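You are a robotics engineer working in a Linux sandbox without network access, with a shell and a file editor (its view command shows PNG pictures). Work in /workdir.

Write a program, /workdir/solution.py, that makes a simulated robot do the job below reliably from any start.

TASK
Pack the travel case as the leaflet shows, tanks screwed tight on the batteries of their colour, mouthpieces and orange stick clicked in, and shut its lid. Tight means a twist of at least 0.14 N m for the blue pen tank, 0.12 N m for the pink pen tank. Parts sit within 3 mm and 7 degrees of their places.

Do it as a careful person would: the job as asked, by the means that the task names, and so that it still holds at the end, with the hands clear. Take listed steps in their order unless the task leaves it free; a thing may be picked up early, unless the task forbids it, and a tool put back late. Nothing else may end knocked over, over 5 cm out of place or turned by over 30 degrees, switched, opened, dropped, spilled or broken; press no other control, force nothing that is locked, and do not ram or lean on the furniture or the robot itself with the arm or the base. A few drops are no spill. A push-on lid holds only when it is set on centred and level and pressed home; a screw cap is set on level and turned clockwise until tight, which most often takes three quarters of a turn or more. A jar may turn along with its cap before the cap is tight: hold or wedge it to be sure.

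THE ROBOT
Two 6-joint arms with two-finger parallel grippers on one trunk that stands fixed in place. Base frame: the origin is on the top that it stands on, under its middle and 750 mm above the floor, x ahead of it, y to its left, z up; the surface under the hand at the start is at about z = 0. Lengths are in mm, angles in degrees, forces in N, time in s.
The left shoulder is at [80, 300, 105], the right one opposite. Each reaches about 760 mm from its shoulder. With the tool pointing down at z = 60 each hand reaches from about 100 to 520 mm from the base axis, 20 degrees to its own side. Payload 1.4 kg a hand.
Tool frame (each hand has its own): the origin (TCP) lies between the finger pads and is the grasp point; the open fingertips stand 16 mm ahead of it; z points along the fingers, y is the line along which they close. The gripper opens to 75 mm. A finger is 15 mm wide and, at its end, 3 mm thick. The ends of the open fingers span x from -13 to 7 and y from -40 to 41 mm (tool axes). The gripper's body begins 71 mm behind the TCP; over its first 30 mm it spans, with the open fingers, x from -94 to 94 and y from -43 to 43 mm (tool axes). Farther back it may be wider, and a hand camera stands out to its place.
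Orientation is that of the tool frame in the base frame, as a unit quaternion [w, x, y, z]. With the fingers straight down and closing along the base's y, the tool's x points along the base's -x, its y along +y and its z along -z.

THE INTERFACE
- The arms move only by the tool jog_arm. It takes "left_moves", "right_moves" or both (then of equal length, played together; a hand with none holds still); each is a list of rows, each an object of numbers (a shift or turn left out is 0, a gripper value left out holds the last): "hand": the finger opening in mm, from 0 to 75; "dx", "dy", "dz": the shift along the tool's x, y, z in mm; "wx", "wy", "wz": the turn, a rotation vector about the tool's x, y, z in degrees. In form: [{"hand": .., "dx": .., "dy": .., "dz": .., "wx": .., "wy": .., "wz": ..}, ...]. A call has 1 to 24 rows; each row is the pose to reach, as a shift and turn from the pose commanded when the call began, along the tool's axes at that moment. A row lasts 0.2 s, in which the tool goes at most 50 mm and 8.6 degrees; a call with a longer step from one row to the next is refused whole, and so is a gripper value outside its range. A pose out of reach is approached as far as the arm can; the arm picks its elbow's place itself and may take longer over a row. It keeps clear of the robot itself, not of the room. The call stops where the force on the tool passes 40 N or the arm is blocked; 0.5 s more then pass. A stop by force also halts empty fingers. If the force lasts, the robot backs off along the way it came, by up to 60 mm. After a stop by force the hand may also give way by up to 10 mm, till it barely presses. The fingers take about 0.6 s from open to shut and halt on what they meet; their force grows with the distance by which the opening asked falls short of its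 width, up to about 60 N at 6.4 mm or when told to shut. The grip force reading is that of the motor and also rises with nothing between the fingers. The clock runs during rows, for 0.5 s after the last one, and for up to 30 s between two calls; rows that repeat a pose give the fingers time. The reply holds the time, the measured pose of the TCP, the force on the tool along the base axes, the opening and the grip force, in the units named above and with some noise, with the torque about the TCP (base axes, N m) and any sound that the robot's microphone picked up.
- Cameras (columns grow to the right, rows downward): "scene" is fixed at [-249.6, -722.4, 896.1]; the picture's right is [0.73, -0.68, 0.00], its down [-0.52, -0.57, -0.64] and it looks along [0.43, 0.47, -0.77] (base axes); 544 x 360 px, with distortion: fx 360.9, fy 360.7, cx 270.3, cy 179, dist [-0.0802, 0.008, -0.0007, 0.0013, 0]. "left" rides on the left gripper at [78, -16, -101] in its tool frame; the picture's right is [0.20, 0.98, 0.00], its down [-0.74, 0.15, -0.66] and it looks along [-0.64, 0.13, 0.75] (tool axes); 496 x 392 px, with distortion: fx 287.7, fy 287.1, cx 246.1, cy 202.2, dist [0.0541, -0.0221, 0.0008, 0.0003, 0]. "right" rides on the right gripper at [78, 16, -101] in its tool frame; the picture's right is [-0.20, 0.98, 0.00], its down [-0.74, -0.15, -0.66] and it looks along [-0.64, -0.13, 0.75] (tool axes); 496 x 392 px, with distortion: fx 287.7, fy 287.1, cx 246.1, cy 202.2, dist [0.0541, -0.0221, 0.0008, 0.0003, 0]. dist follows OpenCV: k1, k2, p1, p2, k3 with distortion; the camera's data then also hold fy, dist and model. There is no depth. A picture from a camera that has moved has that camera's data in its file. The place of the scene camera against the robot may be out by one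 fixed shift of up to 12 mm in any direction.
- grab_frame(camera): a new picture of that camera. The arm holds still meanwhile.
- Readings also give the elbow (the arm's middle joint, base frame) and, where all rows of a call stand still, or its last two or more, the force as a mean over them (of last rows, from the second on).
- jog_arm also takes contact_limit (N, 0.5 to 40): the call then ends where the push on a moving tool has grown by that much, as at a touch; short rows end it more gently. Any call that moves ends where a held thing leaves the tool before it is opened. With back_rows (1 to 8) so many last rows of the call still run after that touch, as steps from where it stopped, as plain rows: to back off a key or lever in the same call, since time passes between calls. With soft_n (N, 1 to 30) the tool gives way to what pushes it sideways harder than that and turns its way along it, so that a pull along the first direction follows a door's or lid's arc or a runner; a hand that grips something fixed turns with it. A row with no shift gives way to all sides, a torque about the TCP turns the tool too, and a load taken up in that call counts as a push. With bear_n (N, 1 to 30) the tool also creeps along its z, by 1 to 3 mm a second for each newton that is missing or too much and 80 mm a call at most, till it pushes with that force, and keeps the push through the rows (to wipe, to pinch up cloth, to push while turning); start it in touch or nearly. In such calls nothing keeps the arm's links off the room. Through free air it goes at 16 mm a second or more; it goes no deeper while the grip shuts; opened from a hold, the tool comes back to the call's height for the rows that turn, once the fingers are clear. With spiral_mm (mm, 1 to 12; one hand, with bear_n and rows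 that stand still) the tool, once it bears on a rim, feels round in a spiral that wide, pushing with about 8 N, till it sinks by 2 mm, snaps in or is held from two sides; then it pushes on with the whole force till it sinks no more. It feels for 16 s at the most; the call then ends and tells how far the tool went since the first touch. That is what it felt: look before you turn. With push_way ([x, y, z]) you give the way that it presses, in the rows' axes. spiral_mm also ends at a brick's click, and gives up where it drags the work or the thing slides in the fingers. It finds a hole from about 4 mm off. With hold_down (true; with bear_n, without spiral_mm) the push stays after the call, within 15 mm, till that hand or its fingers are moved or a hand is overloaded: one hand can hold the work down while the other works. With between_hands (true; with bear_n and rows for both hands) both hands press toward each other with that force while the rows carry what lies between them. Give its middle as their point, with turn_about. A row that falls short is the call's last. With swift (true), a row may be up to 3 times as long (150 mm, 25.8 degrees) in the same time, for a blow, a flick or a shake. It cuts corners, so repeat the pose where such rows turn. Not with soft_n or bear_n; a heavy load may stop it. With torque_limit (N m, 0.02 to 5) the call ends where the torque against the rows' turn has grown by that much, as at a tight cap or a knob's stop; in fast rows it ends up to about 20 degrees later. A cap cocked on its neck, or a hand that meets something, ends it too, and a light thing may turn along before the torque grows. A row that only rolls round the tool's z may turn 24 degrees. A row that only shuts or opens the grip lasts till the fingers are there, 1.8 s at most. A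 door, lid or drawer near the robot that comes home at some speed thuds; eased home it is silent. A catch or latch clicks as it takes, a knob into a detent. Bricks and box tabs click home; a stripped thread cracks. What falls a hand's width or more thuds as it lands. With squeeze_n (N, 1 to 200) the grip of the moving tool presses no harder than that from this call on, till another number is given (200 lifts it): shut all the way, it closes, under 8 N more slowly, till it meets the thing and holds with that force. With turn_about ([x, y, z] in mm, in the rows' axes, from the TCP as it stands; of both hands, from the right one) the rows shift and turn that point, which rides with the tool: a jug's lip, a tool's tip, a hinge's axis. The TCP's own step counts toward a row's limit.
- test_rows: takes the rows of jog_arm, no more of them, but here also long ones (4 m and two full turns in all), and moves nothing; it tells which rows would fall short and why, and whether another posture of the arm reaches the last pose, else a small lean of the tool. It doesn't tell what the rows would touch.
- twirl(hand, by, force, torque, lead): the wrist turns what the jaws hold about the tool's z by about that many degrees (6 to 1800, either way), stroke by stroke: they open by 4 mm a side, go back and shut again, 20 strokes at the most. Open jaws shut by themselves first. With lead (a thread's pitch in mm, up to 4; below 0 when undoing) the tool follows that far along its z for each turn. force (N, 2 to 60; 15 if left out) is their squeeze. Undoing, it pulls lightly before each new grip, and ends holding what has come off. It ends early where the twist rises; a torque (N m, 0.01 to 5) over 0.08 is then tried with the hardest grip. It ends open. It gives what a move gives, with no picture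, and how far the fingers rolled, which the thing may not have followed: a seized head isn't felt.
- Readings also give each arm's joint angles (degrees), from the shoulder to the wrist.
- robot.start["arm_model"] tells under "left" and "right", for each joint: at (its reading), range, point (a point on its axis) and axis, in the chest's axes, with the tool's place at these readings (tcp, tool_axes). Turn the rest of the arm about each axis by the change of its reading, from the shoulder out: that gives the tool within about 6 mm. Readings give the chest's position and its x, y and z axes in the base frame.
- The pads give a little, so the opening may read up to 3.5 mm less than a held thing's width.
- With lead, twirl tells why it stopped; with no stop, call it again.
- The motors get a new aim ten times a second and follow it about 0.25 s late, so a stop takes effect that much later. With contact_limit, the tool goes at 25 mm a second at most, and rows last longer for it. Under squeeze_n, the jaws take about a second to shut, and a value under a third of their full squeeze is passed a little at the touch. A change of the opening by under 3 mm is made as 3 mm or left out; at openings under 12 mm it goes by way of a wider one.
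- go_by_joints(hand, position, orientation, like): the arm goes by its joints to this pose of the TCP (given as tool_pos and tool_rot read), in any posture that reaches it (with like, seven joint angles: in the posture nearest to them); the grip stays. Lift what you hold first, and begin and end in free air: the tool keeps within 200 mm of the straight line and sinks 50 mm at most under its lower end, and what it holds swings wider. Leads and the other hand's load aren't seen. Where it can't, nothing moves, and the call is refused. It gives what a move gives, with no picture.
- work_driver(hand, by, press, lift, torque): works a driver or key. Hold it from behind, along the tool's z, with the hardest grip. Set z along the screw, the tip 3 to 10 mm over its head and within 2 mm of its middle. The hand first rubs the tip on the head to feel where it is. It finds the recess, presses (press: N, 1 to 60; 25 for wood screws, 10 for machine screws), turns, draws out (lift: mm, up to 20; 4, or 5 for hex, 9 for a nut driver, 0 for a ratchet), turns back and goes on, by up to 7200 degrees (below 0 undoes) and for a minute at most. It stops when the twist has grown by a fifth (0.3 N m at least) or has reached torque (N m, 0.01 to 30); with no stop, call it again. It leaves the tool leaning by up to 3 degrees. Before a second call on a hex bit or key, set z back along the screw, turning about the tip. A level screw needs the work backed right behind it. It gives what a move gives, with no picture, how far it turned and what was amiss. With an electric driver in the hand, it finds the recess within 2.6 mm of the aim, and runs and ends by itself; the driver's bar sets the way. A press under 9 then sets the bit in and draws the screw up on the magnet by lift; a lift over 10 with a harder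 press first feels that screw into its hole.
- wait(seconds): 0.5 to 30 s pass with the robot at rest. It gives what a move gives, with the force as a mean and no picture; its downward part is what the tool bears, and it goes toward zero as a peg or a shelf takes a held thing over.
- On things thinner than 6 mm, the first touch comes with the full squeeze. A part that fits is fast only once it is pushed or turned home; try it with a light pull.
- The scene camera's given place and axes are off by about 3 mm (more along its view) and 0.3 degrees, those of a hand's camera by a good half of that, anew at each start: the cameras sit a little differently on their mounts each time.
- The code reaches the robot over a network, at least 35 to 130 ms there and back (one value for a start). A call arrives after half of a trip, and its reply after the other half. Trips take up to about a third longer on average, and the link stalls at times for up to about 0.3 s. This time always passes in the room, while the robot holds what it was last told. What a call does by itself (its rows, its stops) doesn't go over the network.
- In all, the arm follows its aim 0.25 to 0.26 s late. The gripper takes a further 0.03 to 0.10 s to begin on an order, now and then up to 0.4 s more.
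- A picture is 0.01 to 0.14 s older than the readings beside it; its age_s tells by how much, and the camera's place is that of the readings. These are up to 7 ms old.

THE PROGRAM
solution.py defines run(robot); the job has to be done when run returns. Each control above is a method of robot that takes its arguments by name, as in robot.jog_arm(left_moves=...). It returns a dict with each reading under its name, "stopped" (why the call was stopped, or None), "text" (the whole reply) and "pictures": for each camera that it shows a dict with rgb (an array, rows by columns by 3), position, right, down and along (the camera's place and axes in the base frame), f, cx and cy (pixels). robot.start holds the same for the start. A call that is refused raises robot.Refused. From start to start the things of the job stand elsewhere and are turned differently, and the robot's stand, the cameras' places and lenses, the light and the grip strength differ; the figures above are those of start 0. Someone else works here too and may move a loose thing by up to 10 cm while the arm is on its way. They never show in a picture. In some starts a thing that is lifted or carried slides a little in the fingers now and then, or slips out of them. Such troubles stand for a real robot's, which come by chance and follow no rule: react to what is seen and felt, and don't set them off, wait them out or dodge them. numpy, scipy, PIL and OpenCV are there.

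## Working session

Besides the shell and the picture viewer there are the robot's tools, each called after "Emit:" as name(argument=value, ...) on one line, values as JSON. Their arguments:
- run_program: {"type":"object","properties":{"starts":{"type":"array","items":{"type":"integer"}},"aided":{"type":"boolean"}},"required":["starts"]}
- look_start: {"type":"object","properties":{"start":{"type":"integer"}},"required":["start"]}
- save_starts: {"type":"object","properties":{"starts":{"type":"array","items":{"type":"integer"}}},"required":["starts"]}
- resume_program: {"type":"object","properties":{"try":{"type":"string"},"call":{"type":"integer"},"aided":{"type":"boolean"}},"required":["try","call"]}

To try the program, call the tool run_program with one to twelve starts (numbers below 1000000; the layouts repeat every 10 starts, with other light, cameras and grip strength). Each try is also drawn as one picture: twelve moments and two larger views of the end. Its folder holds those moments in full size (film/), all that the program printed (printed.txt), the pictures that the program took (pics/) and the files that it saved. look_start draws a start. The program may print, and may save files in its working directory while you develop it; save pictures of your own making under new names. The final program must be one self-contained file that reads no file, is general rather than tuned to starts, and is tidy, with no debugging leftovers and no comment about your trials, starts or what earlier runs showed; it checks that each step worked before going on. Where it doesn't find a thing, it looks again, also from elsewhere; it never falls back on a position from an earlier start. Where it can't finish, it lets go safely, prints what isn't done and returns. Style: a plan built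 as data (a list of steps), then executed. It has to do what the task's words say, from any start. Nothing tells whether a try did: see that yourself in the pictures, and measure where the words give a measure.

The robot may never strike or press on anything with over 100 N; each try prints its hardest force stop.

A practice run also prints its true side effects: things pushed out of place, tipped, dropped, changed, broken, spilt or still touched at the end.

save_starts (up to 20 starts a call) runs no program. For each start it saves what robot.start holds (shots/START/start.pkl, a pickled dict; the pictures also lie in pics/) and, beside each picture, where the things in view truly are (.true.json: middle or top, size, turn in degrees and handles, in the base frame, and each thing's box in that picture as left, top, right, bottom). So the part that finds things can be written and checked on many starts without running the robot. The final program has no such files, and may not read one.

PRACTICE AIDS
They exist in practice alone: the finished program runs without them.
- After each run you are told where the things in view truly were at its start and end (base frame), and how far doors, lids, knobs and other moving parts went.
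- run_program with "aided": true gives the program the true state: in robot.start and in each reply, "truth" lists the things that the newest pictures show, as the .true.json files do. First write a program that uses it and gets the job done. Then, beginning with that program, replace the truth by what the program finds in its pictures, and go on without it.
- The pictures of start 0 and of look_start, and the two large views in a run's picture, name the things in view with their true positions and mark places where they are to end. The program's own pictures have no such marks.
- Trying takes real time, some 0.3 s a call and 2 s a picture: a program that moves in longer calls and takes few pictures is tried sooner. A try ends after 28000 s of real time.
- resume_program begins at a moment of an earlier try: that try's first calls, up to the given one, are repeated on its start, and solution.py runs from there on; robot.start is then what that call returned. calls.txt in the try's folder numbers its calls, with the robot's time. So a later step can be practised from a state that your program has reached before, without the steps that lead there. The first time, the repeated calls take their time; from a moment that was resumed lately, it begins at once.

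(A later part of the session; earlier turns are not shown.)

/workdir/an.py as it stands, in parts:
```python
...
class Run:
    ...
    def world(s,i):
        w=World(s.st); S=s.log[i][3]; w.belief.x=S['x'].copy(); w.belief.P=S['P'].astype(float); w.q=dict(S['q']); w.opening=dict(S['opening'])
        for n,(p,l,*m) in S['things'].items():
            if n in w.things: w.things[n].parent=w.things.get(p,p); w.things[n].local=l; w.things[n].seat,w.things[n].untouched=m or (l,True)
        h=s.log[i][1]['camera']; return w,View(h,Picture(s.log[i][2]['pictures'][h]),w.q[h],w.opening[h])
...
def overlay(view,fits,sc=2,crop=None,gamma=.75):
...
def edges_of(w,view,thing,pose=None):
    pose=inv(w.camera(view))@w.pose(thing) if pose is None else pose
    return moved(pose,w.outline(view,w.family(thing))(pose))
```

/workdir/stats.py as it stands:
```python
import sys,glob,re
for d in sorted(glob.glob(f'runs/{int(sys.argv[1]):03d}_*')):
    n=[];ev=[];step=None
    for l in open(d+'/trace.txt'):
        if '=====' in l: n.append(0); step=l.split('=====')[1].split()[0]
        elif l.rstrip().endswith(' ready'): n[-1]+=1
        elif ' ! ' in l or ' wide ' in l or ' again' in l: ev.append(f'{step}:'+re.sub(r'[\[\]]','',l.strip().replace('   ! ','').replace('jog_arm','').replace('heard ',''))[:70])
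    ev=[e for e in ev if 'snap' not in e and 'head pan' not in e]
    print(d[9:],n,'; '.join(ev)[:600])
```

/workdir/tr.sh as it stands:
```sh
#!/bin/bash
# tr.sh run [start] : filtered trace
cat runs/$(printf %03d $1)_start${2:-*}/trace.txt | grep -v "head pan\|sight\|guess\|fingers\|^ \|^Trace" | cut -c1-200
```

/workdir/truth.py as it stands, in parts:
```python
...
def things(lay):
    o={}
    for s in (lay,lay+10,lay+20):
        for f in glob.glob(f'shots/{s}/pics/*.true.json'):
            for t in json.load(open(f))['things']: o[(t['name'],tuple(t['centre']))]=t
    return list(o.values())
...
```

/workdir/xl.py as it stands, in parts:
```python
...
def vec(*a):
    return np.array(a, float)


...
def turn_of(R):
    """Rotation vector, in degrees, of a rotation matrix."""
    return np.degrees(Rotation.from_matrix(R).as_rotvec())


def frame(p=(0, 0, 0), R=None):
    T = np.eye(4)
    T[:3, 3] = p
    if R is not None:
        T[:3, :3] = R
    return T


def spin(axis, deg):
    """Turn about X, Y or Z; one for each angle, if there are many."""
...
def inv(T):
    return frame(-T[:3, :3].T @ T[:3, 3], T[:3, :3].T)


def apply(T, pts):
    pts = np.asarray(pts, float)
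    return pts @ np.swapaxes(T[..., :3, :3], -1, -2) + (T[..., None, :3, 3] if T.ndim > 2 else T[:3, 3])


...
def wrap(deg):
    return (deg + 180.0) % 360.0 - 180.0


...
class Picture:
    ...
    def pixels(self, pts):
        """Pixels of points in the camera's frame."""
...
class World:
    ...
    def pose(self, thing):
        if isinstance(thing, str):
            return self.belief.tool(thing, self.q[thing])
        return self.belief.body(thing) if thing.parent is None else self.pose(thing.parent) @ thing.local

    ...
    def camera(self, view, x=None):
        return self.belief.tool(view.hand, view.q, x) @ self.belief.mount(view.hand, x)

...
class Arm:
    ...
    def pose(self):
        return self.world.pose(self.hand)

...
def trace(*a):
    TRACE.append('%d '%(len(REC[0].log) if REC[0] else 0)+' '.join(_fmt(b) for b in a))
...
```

```bash
cd /workdir && cat > bias.py <<'E'
# bias.py RUN PART : believed minus true centre (case frame) of a held part at the pictures of its lay step
from an import *
import sys
run=int(sys.argv[1]); key=sys.argv[2]
NAMES={'wall plug':[('wall plug','white wall plug',23),('stick','orange charging stick',19)],'car plug':[('car plug','short car plug',25)],
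 'pink pen':[('pink battery','pink pen battery',37),('pink tank','pink pen tank',22.5)],'blue pen':[('blue battery','blue pen battery',37),('blue tank','blue pen tank',22.5)]}[key]
for d in sorted(glob.glob(f'runs/{run:03d}_*')):
    s=int(d.split('start')[1]); r=Run(run,s); L=[l.split() for l in open(d+'/trace.txt') if '=====' in l]
    k=[j for j,l in enumerate(L) if ' '.join(l[3:])=='pack the '+key]
    if not k: continue
    a=int(L[k[0]][0]); b=int(L[k[0]+1][0]) if k[0]+1<len(L) else len(r.log); out=[]
    for i in [i for i in r.pics if a<=i<b]:
        w,v=r.world(i); tr={t['name']:t for t in r.log[i][2]['truth']}
        p=w.things[NAMES[0][0]]
        if p.parent!=v.hand or 'travel case' not in tr or w.pose(p)[2,3]>70 or abs(w.pose(p)[2,2])>.5: continue
        C=frame(vec(*tr['travel case']['centre'])*vec(1,1,0))@spin(Z,tr['travel case']['yaw']); row=[]
        for n,tn,z in NAMES:
            if tn in tr: row.append(apply(inv(w.pose(w.things['case']))@w.pose(w.things[n]),z*Z)-apply(inv(C),vec(*tr[tn]['centre'])))
        out.append('%d '%i+' '.join(np.array2string(x,precision=1) for x in row)+' z%.0f'%w.pose(p)[2,3])
        if len(out)==int(sys.argv[3]): break
    print(s,' | '.join(out))
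E
python3 bias.py 27 "wall plug" 4
```

```text
30 621 [-1.8 -0.5 -2.3] [-1.  -0.7 -2.1] z54 | 623 [-1.9  0.7 -2.5] [-1.4  0.6 -1.5] z38 | 634 [-1.6 -0.1 -2.1] [-0.7  0.6 -2.2] z24
31 654 [-0.4 -1.4 -2. ] [-0.6 -0.9 -1.9] z54 | 656 [-1.5  0.4 -3. ] [-1.1  0.8 -3.1] z37 | 668 [-1.2  0.6 -3.7] [-1.4  0.9 -4. ] z30 | 670 [-1.5 -0.9 -2.7] [-1.2  0.6 -2.7] z38
32 773 [-0.1  0.7 -0. ] [ 1.5  0.5 -1. ] z54 | 775 [-1.  -1.2 -4. ] [ 0.4 -1.2 -5.9] z37 | 785 [-2.5 -0.  -3. ] [-1.9 -0.2 -3.5] z30 | 787 [-1.8 -1.4 -3. ] [-0.4 -1.4 -5.9] z37
33 898 [-1.4 -1.2 -1.1] [-0.5 -0.5 -0.9] z53 | 900 [-1.4 -0.5 -1.7] [-0.9  0.3 -1.6] z37 | 908 [-0.8 -1.3 -1.3] [-0.9 -0.8 -1.3] z32 | 910 [-0.  -0.7 -0.9] [-0.5  0.1  0.2] z37
34 601 [-2.   0.3 -2. ] [-1.1 -0.6 -1. ] z56 | 603 [-1.4  0.1 -2.7] [-0.9  0.3 -1.7] z35 | 613 [-0.6  0.6 -1.7] [ 0.3  0.5 -1.7] z25
35 591 [-2.3 -0.8 -2.5] z54 | 593 [-1.7 -0.5 -1.5] z36 | 599 [-1.7  1.1 -3.3] z31 | 601 [-1.3 -0.6 -2.8] z39
36 565 [-1.8 -0.3 -2. ] [-1.2 -0.2 -1.9] z54 | 567 [-1.7  0.5 -2.2] [-1.3  0.7 -2.1] z36 | 573 [-1.2  0.4 -2.4] [-0.6  0.2 -1.6] z25
39 575 [-0.3 -0.9  0. ] z54 | 577 [ 0.1 -0.6 -0. ] z38 | 586 [ 1.2 -0.6 -1.1] z35 | 588 [1.1 0.1 1.9] z37
```

```bash
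cd /workdir && python3 bias.py 27 "pink pen" 3;  python3 bias.py 27 "car plug" 6 | cut -c1-220
```

```text
30 441 [ 0.2 -0.3  0.2] [-0.4 -0.4  0.5] z49 | 443 [ 0.  -0.1 -0.4] [ 0.4 -0.5  0.3] z34 | 447 [-0.5 -0.7  0.2] [-1.  -0.8  0.2] z20
31 427 [ 0.8 -1.3  0.2] [ 0.2 -1.3  0.6] z49 | 429 [-1.  -0.2 -0.1] [-0.5 -1.1  0.7] z33 | 433 [-0.3  0.8 -0.4] [ 0.1 -0.3 -0.4] z20
32 389 [ 1.8  0.  -0.7] [ 0.9 -0.1  1.4] z51 | 391 [ 0.5 -0.5 -0.1] [-0.4 -0.6 -0.3] z32 | 397 [ 0.9 -1.2 -0.2] [ 1.  -1.4 -0.2] z20
33 418 [ 0.4 -0.9  0. ] [-0.1 -0.9  1.2] z51 | 420 [-0.4  0.6 -0.2] [-0.9  0.4 -0.2] z32 | 423 [-0.2 -0.5  0.1] [-0.7 -0.6  0.2] z20
34 420 [ 0.4 -0.5 -0.2] [-0.1 -0.5  0.9] z49 | 422 [ 0.3  0.7 -0.2] [ 0.8 -0.4  0.9] z33 | 426 [ 0.1 -0.5  0.2] [-0.4 -0.5  0.2] z20
35 418 [-0.  -0.7  0.3] [ 0.  -0.4  1.8] z49 | 420 [ 0.2 -0.6  0.2] [ 0.2 -0.5  1.1] z33 | 424 [-0.  -0.8  0.5] [ 0.  -0.7  0.4] z21
36 394 [ 0.4 -0.5  0.6] [ 0.5 -0.8  0.9] z49 | 396 [-0.1  0.4 -0.4] [-0.  -0.2  0.6] z34 | 405 [-0.3 -0.4 -0.1] [-1.2 -0.4 -0.1] z20
38 398 [ 1.  -0.4  0.2] [ 1.1 -0.2  1.6] z49 | 400 [ 0.4 -0.4  0.5] [ 0.4 -0.2  1.4] z34 | 403 [ 1.3 -0.7  0.1] [ 1.3 -0.4  0.1] z20
39 417 [ 0.9 -1.6  0.9] [ 0.3 -0.7  1.6] z51 | 419 [ 0.7 -0.9 -0.3] [ 0.1 -0.8  0.8] z32 | 426 [ 0.2 -0.6 -0.1] [-0.3 -0.4  0.1] z20
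30 510 [ 1.  -1.2 -1.4] z46 | 512 [ 1.2 -0.8 -0.2] z53 | 514 [ 0.5 -0.7 -0.5] z36 | 517 [ 1.4 -0.3 -0.1] z25
31 511 [-0.3 -2.4 -0.2] z46 | 513 [ 0.2 -1.2  0.1] z53 | 515 [-0.2 -1.1 -0.5] z36 | 520 [1.3 0.1 0.4] z24
32 461 [ 0.9  1.3 -0.2] z47 | 463 [-0.8  1.4 -0.6] z54 | 465 [-0.  -0.3 -0.1] z37 | 468 [ 0.9 -1.   0. ] z25
33 485 [ 0.8 -2.7 -0.8] z46 | 487 [ 0.2 -1.3 -0.2] z55 | 489 [ 2.4 -0.3 -1.1] z36 | 492 [ 1.1 -0.5 -0.3] z25
34 509 [ 1.5 -1.6 -0.8] z46 | 511 [ 1.  -0.5 -0.3] z54 | 513 [ 0.7  0.6 -0.9] z34 | 518 [ 0.7  0.1 -0.2] z25
35 492 [-0.6  0.5 -1.1] z47 | 494 [-0.5 -0.9 -0.4] z54 | 496 [0.4 1.1 0.5] z35 | 505 [ 1.4 -0.2 -0.8] z25
36 466 [ 0.3 -1.9 -1.1] z46 | 468 [ 1.1 -0.4 -0.4] z55 | 470 [ 0.9 -0.4 -0.4] z35 | 473 [ 0.1 -0.9 -0.5] z25
38 470 [ 0.4 -1.3 -0.6] z46 | 472 [ 0.2 -0.9 -0.5] z55 | 474 [ 1.1 -0.1 -0.4] z36 | 477 [ 1.7 -0.3 -0.9] z25
39 484 [ 0.8 -0.3 -0.4] z46 | 486 [ 0.7 -0.  -0.4] z55 | 488 [ 0.3 -1.1 -0.8] z36 | 491 [ 0.7 -0.3 -0.7] z26
```

```bash
cd /workdir && python3 - <<'E'
from an import *
ims=[]
for s,i in ((31,651),(31,654),(31,656),(35,589),(35,591),(35,593)):
    r=Run(27,s); 
    w,v=r.world(i); p=w.things['wall plug']
    uv=v.pic.pixels(apply(inv(w.camera(v))@w.pose(p),35*Z)).astype(int)
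    x0=int(np.clip(uv[0]-80,0,336)); y0=int(np.clip(uv[1]-80,0,232))
    ims.append(overlay(v,[edges_of(w,v,p)],3,(x0,y0,x0+160,y0+160),1))
cv2.imwrite('/tmp/a.png',np.vstack([np.hstack(ims[:3]),np.hstack(ims[3:])])[...,::-1])
E
```

```text
(no output)
```

View /tmp/a.png

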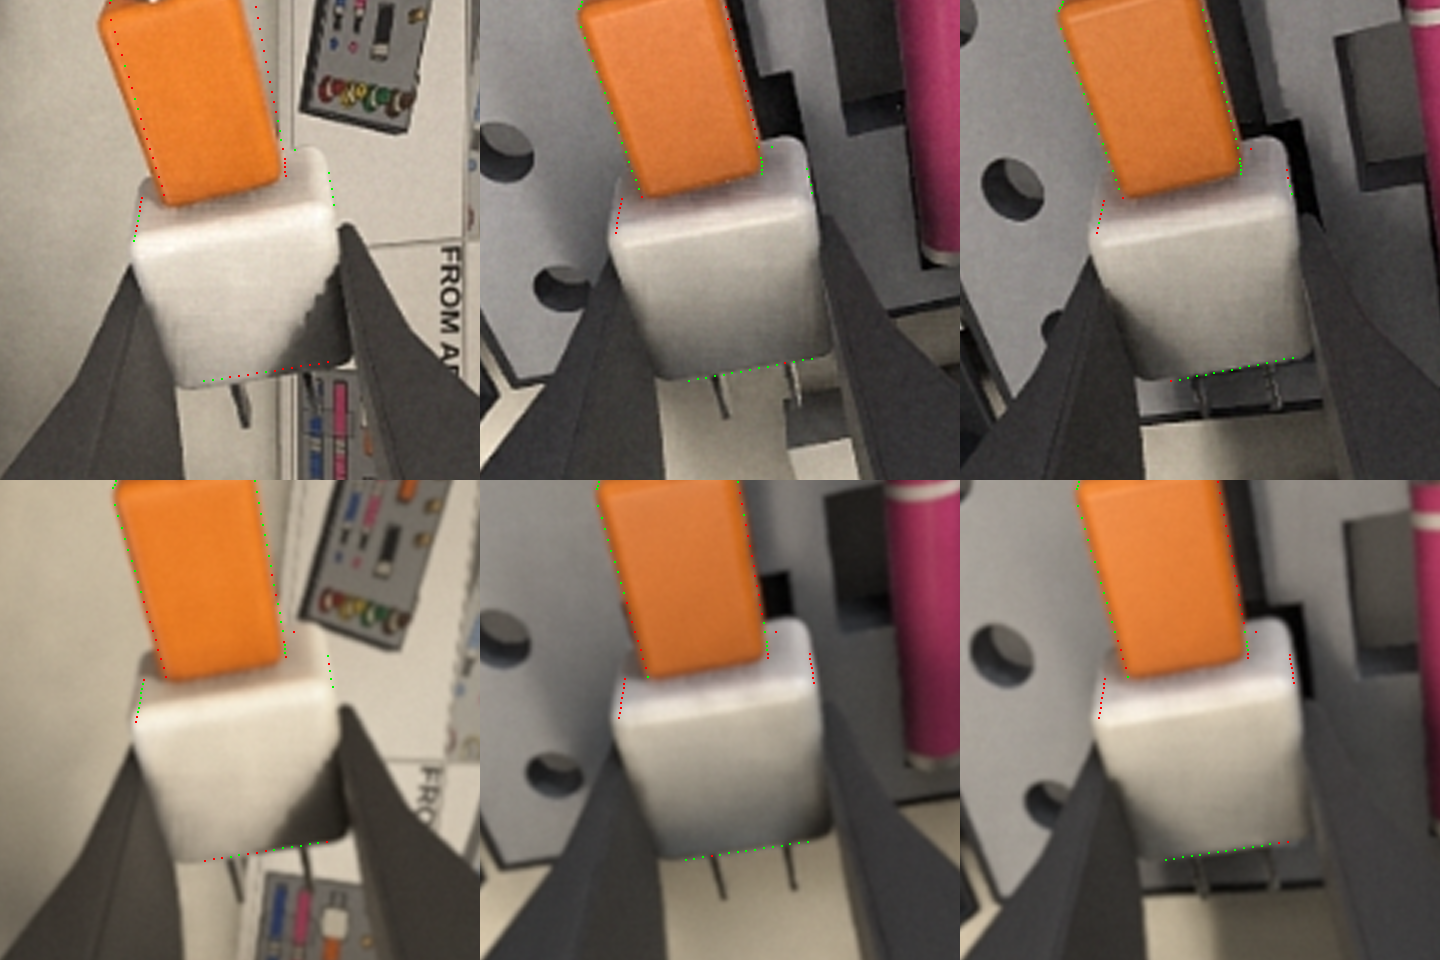

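```bash
cd /workdir && python3 - <<'E'
from an import *
for s in (30,31,32,33,34,35,36,38,39):
    r=Run(27,s); L=[l.split() for l in open(r.d+'/trace.txt') if '=====' in l]
    a=int(L[12][0]); b=int(L[13][0])+25 if len(L)>13 else a+90; out=[]
    for i in [i for i in r.pics if a<=i<b][-7:]:
        tr={t['name']:t for t in r.log[i][2]['truth']}
        p,k=tr.get('white wall plug'),tr.get('orange charging stick')
        if p and k: out.append('%d t%d/%d d%.1f y%d'%(i,p['tilt'],k['tilt'],np.linalg.norm(vec(*p['centre'])-k['centre']),wrap(p['yaw']-k['yaw'])))
    print(s,' | '.join(out))
E
./tr.sh 27 38 | sed -n '/===== 12/,$p' | head -70 | cut -c1-130
```

```text
30 594 t0/0 d32.0 y0 | 600 t1/1 d32.0 y0 | 602 t1/0 d31.0 y0 | 604 t60/60 d32.6 y0 | 607 t60/60 d32.1 y1 | 609 t60/60 d32.1 y0 | 611 t60/60 d32.1 y0
31 623 t0/3 d33.0 y0 | 629 t0/3 d33.0 y0 | 631 t0/3 d33.0 y0 | 633 t60/62 d32.6 y0 | 635 t60/62 d32.6 y0 | 638 t60/62 d32.6 y0 | 640 t60/62 d32.6 y0
32 745 t0/0 d32.0 y-1 | 750 t0/1 d32.0 y0 | 752 t1/1 d32.0 y0 | 754 t59/59 d31.4 y0
33 882 t45/48 d32.8 y0 | 884 t45/48 d32.1 y0 | 886 t45/48 d32.1 y0
34 
35 
36 
38 
39 
484 ===== 12 click the stick into the wall plug
487 part stick 0.80 39 [-0.08 -0.16 -0.01 -0.18 -0.26 0.29]
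489 part stick 0.74 37 [-0.24 -0.33 -0.02 -0.39 -0.64 0.28]
492 grip stick 9.20
495 slid? stick 0.71 15 0.91 20 [-2.23 -0.95 -0.05 -0.04 0.05 -6.81]
495 load stick 0.71 15 [-0.63 0.04 -0.31 -0.25 -1.42 0.06] [-0.47 0.16 38.15] [1.71 -0.25 -57.27]
497 part wall plug 0.71 63 [0.26 -0.02 0.01 -0.17 0.17 -0.02]
497 slid? stick 0.71 15 0.90 19 [-1.52 -0.61 0.00 0.10 0.04 -7.73]
497 load stick 0.71 15 [-0.62 0.05 -0.32 -0.25 -1.43 0.10] [-0.46 0.18 38.14] [1.72 -0.25 -57.27]
499 part wall plug 0.74 54 [-0.71 0.04 -0.01 0.04 -1.82 -0.28]
505 ready
506 sunk [0.06 -0.37 0.38] [-0.20 -0.40 2.50]
507 sunk [0.04 0.48 0.48] [0.90 -1.20 4.90]
508 sunk [0.20 0.32 0.66] [3.10 -7.30 6.80]
509 sunk [0.10 0.19 0.22] [-0.50 0.00 5.90]
510 sunk [0.05 0.22 0.13] [0.50 -1.50 8.10]
511 sunk [-0.13 -0.16 -0.07] [-0.80 2.00 6.10]
512 sunk [-0.16 0.04 -0.26] [-0.50 1.30 9.50]
513 sunk [-0.30 0.08 -0.53] [-0.40 1.00 9.70]
514 sunk [-0.32 0.09 -0.45] [0.10 -2.20 13.00]
518 part wall plug 0.73 48 [-0.26 -0.12 0.00 -0.21 -0.49 -0.29]
520 ready
521 sunk [0.24 0.01 0.09] [1.00 -4.30 3.80]
522 sunk [0.22 -0.18 0.15] [1.10 -4.60 5.20]
523 sunk [0.06 0.03 -0.21] [-0.30 -1.90 6.10]
524 sunk [0.06 -0.06 -0.14] [1.70 -4.40 8.40]
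525 sunk [0.20 -0.28 -0.35] [0.70 -0.40 7.10]
526 sunk [-0.02 -0.00 -0.44] [1.40 -1.90 9.20]
527 sunk [-0.15 0.37 -0.44] [0.90 -5.60 12.20]
531 part wall plug 0.74 56 [-0.71 -0.06 -0.01 0.11 -1.64 -0.32]
531 slid? stick 0.62 13 0.82 18 [-1.67 0.44 0.07 -0.05 -0.13 -5.44]
531 load stick 0.62 13 [-0.66 -0.06 -0.27 -0.00 -1.54 -0.11] [-0.56 -0.06 38.19] [1.83 -0.00 -57.27]
537 ready
538 sunk [0.50 -0.42 0.39] [0.20 -2.00 2.00]
539 sunk [0.37 -0.04 0.31] [0.50 -2.70 4.90]
540 sunk [0.52 -0.73 0.05] [1.10 -2.00 5.10]
541 sunk [0.04 -0.34 -0.11] [-0.70 1.60 5.30]
542 sunk [-0.16 0.28 0.10] [-0.90 -0.20 7.10]
543 sunk [-0.36 0.46 -0.07] [-3.30 6.40 4.80]
544 sunk [0.03 -0.14 -0.10] [0.10 0.00 9.50]
545 sunk [-0.18 0.02 -0.37] [-2.60 5.30 7.70]
546 sunk [-0.16 0.28 -0.38] [-0.80 1.70 9.50]
547 sunk [0.13 0.22 -0.70] [0.50 -1.40 14.00]
551 part wall plug 0.62 45 [-0.06 -0.00 -0.00 -0.01 -0.16 -0.05]
558 ready
559 sunk [1.04 0.52 0.46] [0.20 -2.60 3.30]
560 sunk [0.03 -0.11 0.08] [-1.20 5.40 0.00]
561 sunk [1.01 -0.03 0.04] [1.80 -0.90 4.60]
562 sunk [0.76 0.10 -0.13] [0.40 0.60 4.10]
563 sunk [0.86 0.12 -0.23] [0.90 0.40 4.90]
564 sunk [0.68 -0.01 -0.40] [-1.40 3.70 5.20]
565 sunk [0.79 0.35 -0.41] [2.10 -4.80 10.50]
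566 sunk [0.89 0.06 -0.64] [0.90 -1.90 10.80]
567 sunk [0.73 0.19 -0.92] [0.30 0.60 9.90]
568 sunk [0.76 0.11 -0.99] [-0.60 1.40 10.30]
569 sunk [0.80 0.06 -1.00] [-0.30 -0.70 12.00]
573 part wall plug 0.61 45 [0.01 0.05 -0.00 0.19 -0.12 0.06]
579 ready
580 sunk [0.72 0.20 0.02] [1.30 -3.60 4.90]
581 sunk [0.28 0.65 -0.06] [-0.80 -2.10 4.60]
582 sunk [0.38 0.66 -0.26] [0.00 -3.20 5.50]
583 sunk [0.34 0.51 -0.34] [-0.20 -1.20 5.10]
584 sunk [0.33 0.61 -0.33] [1.60 -2.80 9.10]
585 sunk [0.25 0.95 -0.35] [0.40 -5.40 9.90]
586 sunk [0.20 0.79 -0.56] [-1.30 -1.60 11.20]
590 part wall plug 0.65 47 [-0.17 0.12 0.00 0.16 -0.41 -0.15]
590 slid? stick 0.67 14 0.81 17 [-1.34 0.05 -0.00 -0.07 -0.02 -5.09]
590 load stick 0.67 14 [-0.68 -0.06 -0.27 0.03 -1.56 -0.14] [-0.59 -0.08 38.19] [1.85 0.03 -57.27]
594 ready
595 sunk [-0.21 0.70 0.36] [-0.20 -2.20 1.70]
```

```bash
cd /workdir && sed -i "s/l.rstrip().endswith(' ready')/' ready' in l/" stats.py && python3 stats.py 26 | cut -c1-90; python3 stats.py 23 | cut -c1-90; grep -n "^STICK\|^WALL_PLUG" runs/026_start20/*.py runs/023_start10/*.py; ls runs/026_start20 | head -40 | tr '\n' ' '; python3 - <<'E'
from an import *
for s in (30,31,32,33,34,35,36,38,39):
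    r=Run(27,s); L=[l.split() for l in open(r.d+'/trace.txt') if '=====' in l]
    a=int(L[12][0]); b=int(L[13][0]) if len(L)>13 else a+190; out=[]
    for i in [i for i in r.pics if a<=i<b][2:7]:
        w,v=r.world(i); tr={t['name']:t for t in r.log[i][2]['truth']}
        p,k=tr.get('white wall plug'),tr.get('orange charging stick')
        if p and k: 
            R=w.pose(w.things['pen parts holder'])[:3,:3]
            d=(apply(w.pose(w.things['stick']),19*Z)-apply(w.pose(w.things['wall plug']),23*Z)-(vec(*k['centre'])-p['centre']))@R
            out.append('%d t%d/%d b%.0f %s'%(i,p['tilt'],k['tilt'],np.degrees(np.arccos(min(1,w.pose(w.things['stick'])[2,2]))),np.array2string(d,precision=1)))
    print(s,' | '.join(out))
E
```

```text
start20 [3, 2, 1, 1, 1, 1, 1, 4, 1, 1, 1, 1, 2, 1, 1, 1, 1, 0] 17:867  thud
start21 [3, 2, 1, 1, 1, 1, 1, 1, 1, 1, 1, 1, 1, 1, 1, 1, 1, 0] 17:797  thud
start22 [23, 0] 
start23 [2, 2, 1, 1, 1, 1, 1, 1, 1, 1, 1, 1, 1, 1, 1, 2, 1, 0] 17:780  thud
start24 [2, 2, 1, 1, 1, 1, 1, 1, 1, 1, 1, 1, 1, 1, 1, 1, 1, 0] 17:741  thud
start25 [3, 2, 1, 2, 1, 1, 1, 1, 1, 1, 1, 1, 1, 1, 1, 1, 1, 0] 16:762  right hand out of r
start26 [1, 0] 0:157  stopped stopped in row 8 (right hand): the held thing left the to
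start27 [2, 2, 1, 1, 1, 1, 1, 1, 8, 0] 
start28 [2, 2, 0] 1:286  stopped stopped in row 6 (right hand): the held thing left the to
start29 [2, 2, 2, 1, 1, 1, 1, 1, 1, 1, 1, 1, 1, 1, 1, 1, 1, 0] 17:780  thud
start10 [2, 2, 1, 1, 1, 1, 1, 1, 1, 1, 1, 1, 1, 2, 1, 1, 1, 0] 17:741  thud
start11 [2, 2, 1, 1, 1, 1, 1, 1, 8, 0] 
start12 [3, 1, 0] 1:289  stopped stopped in row 8 (right hand): the held thing left the to
start13 [3, 2, 1, 1, 1, 1, 1, 1, 1, 1, 1, 1, 1, 1, 1, 1, 1, 0] 17:788  thud; 17:793  left 
start14 [2, 2, 1, 1, 1, 1, 1, 2, 8, 0] 
start15 [2, 3, 1, 1, 1, 1, 1, 1, 8, 0] 
start16 [2, 3, 16, 0] None:28 wide pen parts holder 0.96 482 5.03
start17 [2, 3, 1, 2, 2, 1, 1, 12, 1, 1, 1, 1, 1, 1, 1, 1, 1, 0] 17:942  thud
start18 [2, 3, 1, 1, 1, 1, 1, 1, 1, 1, 1, 1, 1, 1, 1, 1, 1, 0] 17:795  thud
start19 [3, 2, 1, 1, 1, 1, 1, 1, 2, 1, 1, 1, 1, 1, 1, 2, 1, 0] 17:790  thud
runs/026_start20/solution.py:541:WALL_PLUG = Block([(7.5, 3, 0, 15.7, 0, None), (15, 10.9, 15.7, 46, 3.1, ANY)], [], slot=(6.1, 2.4))
runs/026_start20/solution.py:542:STICK = Block([(6, 2.3, 0, 10, 0, ANY), (8.75, 4.5, 10, 38, 1.5, AWAY["orange"])], on_axis("orange", 16, 30))
runs/023_start10/solution.py:541:WALL_PLUG = Block([(7.5, 3, 0, 15.7, 0, None), (15, 10.9, 15.7, 46, 3.1, ANY)], [], slot=(6.1, 2.4))
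runs/023_start10/solution.py:542:STICK = Block([(6, 2.3, 0, 10, 0, ANY), (8.75, 4.5, 10, 38, 1.5, AWAY["orange"])], on_axis("orange", 16, 30))
calls.txt film film.png log.pkl moves.pkl pics printed.txt solution.py state_0.pkl state_1.pkl state_10.pkl state_11.pkl state_12.pkl state_13.pkl state_14.pkl state_15.pkl state_16.pkl state_17.pkl state_2.pkl state_3.pkl state_4.pkl state_5.pkl state_6.pkl state_7.pkl state_8.pkl state_9.pkl trace.txt 30 533 t0/0 b1 [ 2.2  1.1 -0. ] | 535 t0/0 b1 [ 1.1  0.3 -0.3] | 537 t0/1 b0 [-0.8  0.7 -0. ] | 539 t0/1 b0 [ 0.2 -0.7 -0.9] | 560 t0/1 b1 [-1.1  0.8  0.3]
31 543 t0/1 b1 [ 2.2 -1.1 -0. ] | 545 t0/1 b1 [1.3 0.8 0.2] | 547 t0/1 b0 [-0.3 -0.2  0.5] | 549 t0/3 b0 [ 0.6 -0.7 -0.5] | 569 t0/3 b0 [ 0.1  0.7 -0.4]
32 488 t0/1 b1 [-1.8  0.7 -0. ] | 490 t0/1 b0 [-2.1  0.4  0.6] | 492 t0/3 b0 [0.7 0.7 0. ] | 494 t0/3 b1 [ 0.8 -0.1 -0.1] | 507 t0/3 b0 [0.3 1.4 0.6]
33 
34 
35 
36 
38 
39 
```

```bash
cd /workdir && python3 - <<'E'
from an import *
ims=[]
for s,i in ((38,488),(38,494),(38,498),(38,517),(32,488),(32,492),(32,494),(32,507)):
    r=Run(27,s); 
    w,v=r.world(i); p=w.things['stick']; q=w.things['wall plug']
    tr={t['name']:t for t in r.log[i][2]['truth']}; print(s,i,[(t['centre'],t['tilt'],t['yaw']) for n,t in tr.items() if 'stick' in n or 'wall' in n], np.round(turn_of(inv(w.pose(q))[:3,:3]@w.pose(p)[:3,:3]),1))
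    uv=v.pic.pixels(apply(inv(w.camera(v))@w.pose(p),12*Z)).astype(int)
    x0=int(np.clip(uv[0]-46,0,336)); y0=int(np.clip(uv[1]-60,0,232))
    ims.append(overlay(v,[edges_of(w,v,p),edges_of(w,v,q)],4,(x0,y0,x0+92,y0+120),.9))
cv2.imwrite('/tmp/a.png',np.vstack([np.hstack(ims[:4]),np.hstack(ims[4:])])[...,::-1])
E
```

```text
38 488 [([192.0, -13.0, 27.0], 0, 175.0)] [-0.2 -0.3  0.3]
38 494 [([192.0, -13.0, 27.0], 0, 175.0)] [-0.1 -0.6  0. ]
38 498 [([192.0, -13.0, 27.0], 0, 175.0)] [-0.1 -0.   0.2]
38 517 [([192.0, -13.0, 27.0], 0, 175.0)] [ 0.1  0.1 -0.2]
32 488 [([177.0, -190.0, 27.0], 0, 7.0), ([252.0, -181.0, 29.0], 1, 6.0)] [ 0.5 -0.3 -0.2]
32 492 [([177.0, -190.0, 27.0], 0, 7.0), ([177.0, -191.0, 80.0], 3, 6.0)] [-0.   0.3  0.2]
32 494 [([177.0, -190.0, 27.0], 0, 7.0), ([176.0, -190.0, 71.0], 3, 6.0)] [-0.   0.1 -0.3]
32 507 [([177.0, -190.0, 27.0], 0, 7.0), ([178.0, -190.0, 72.0], 3, 7.0)] [ 0.1  0.2 -0.1]
```

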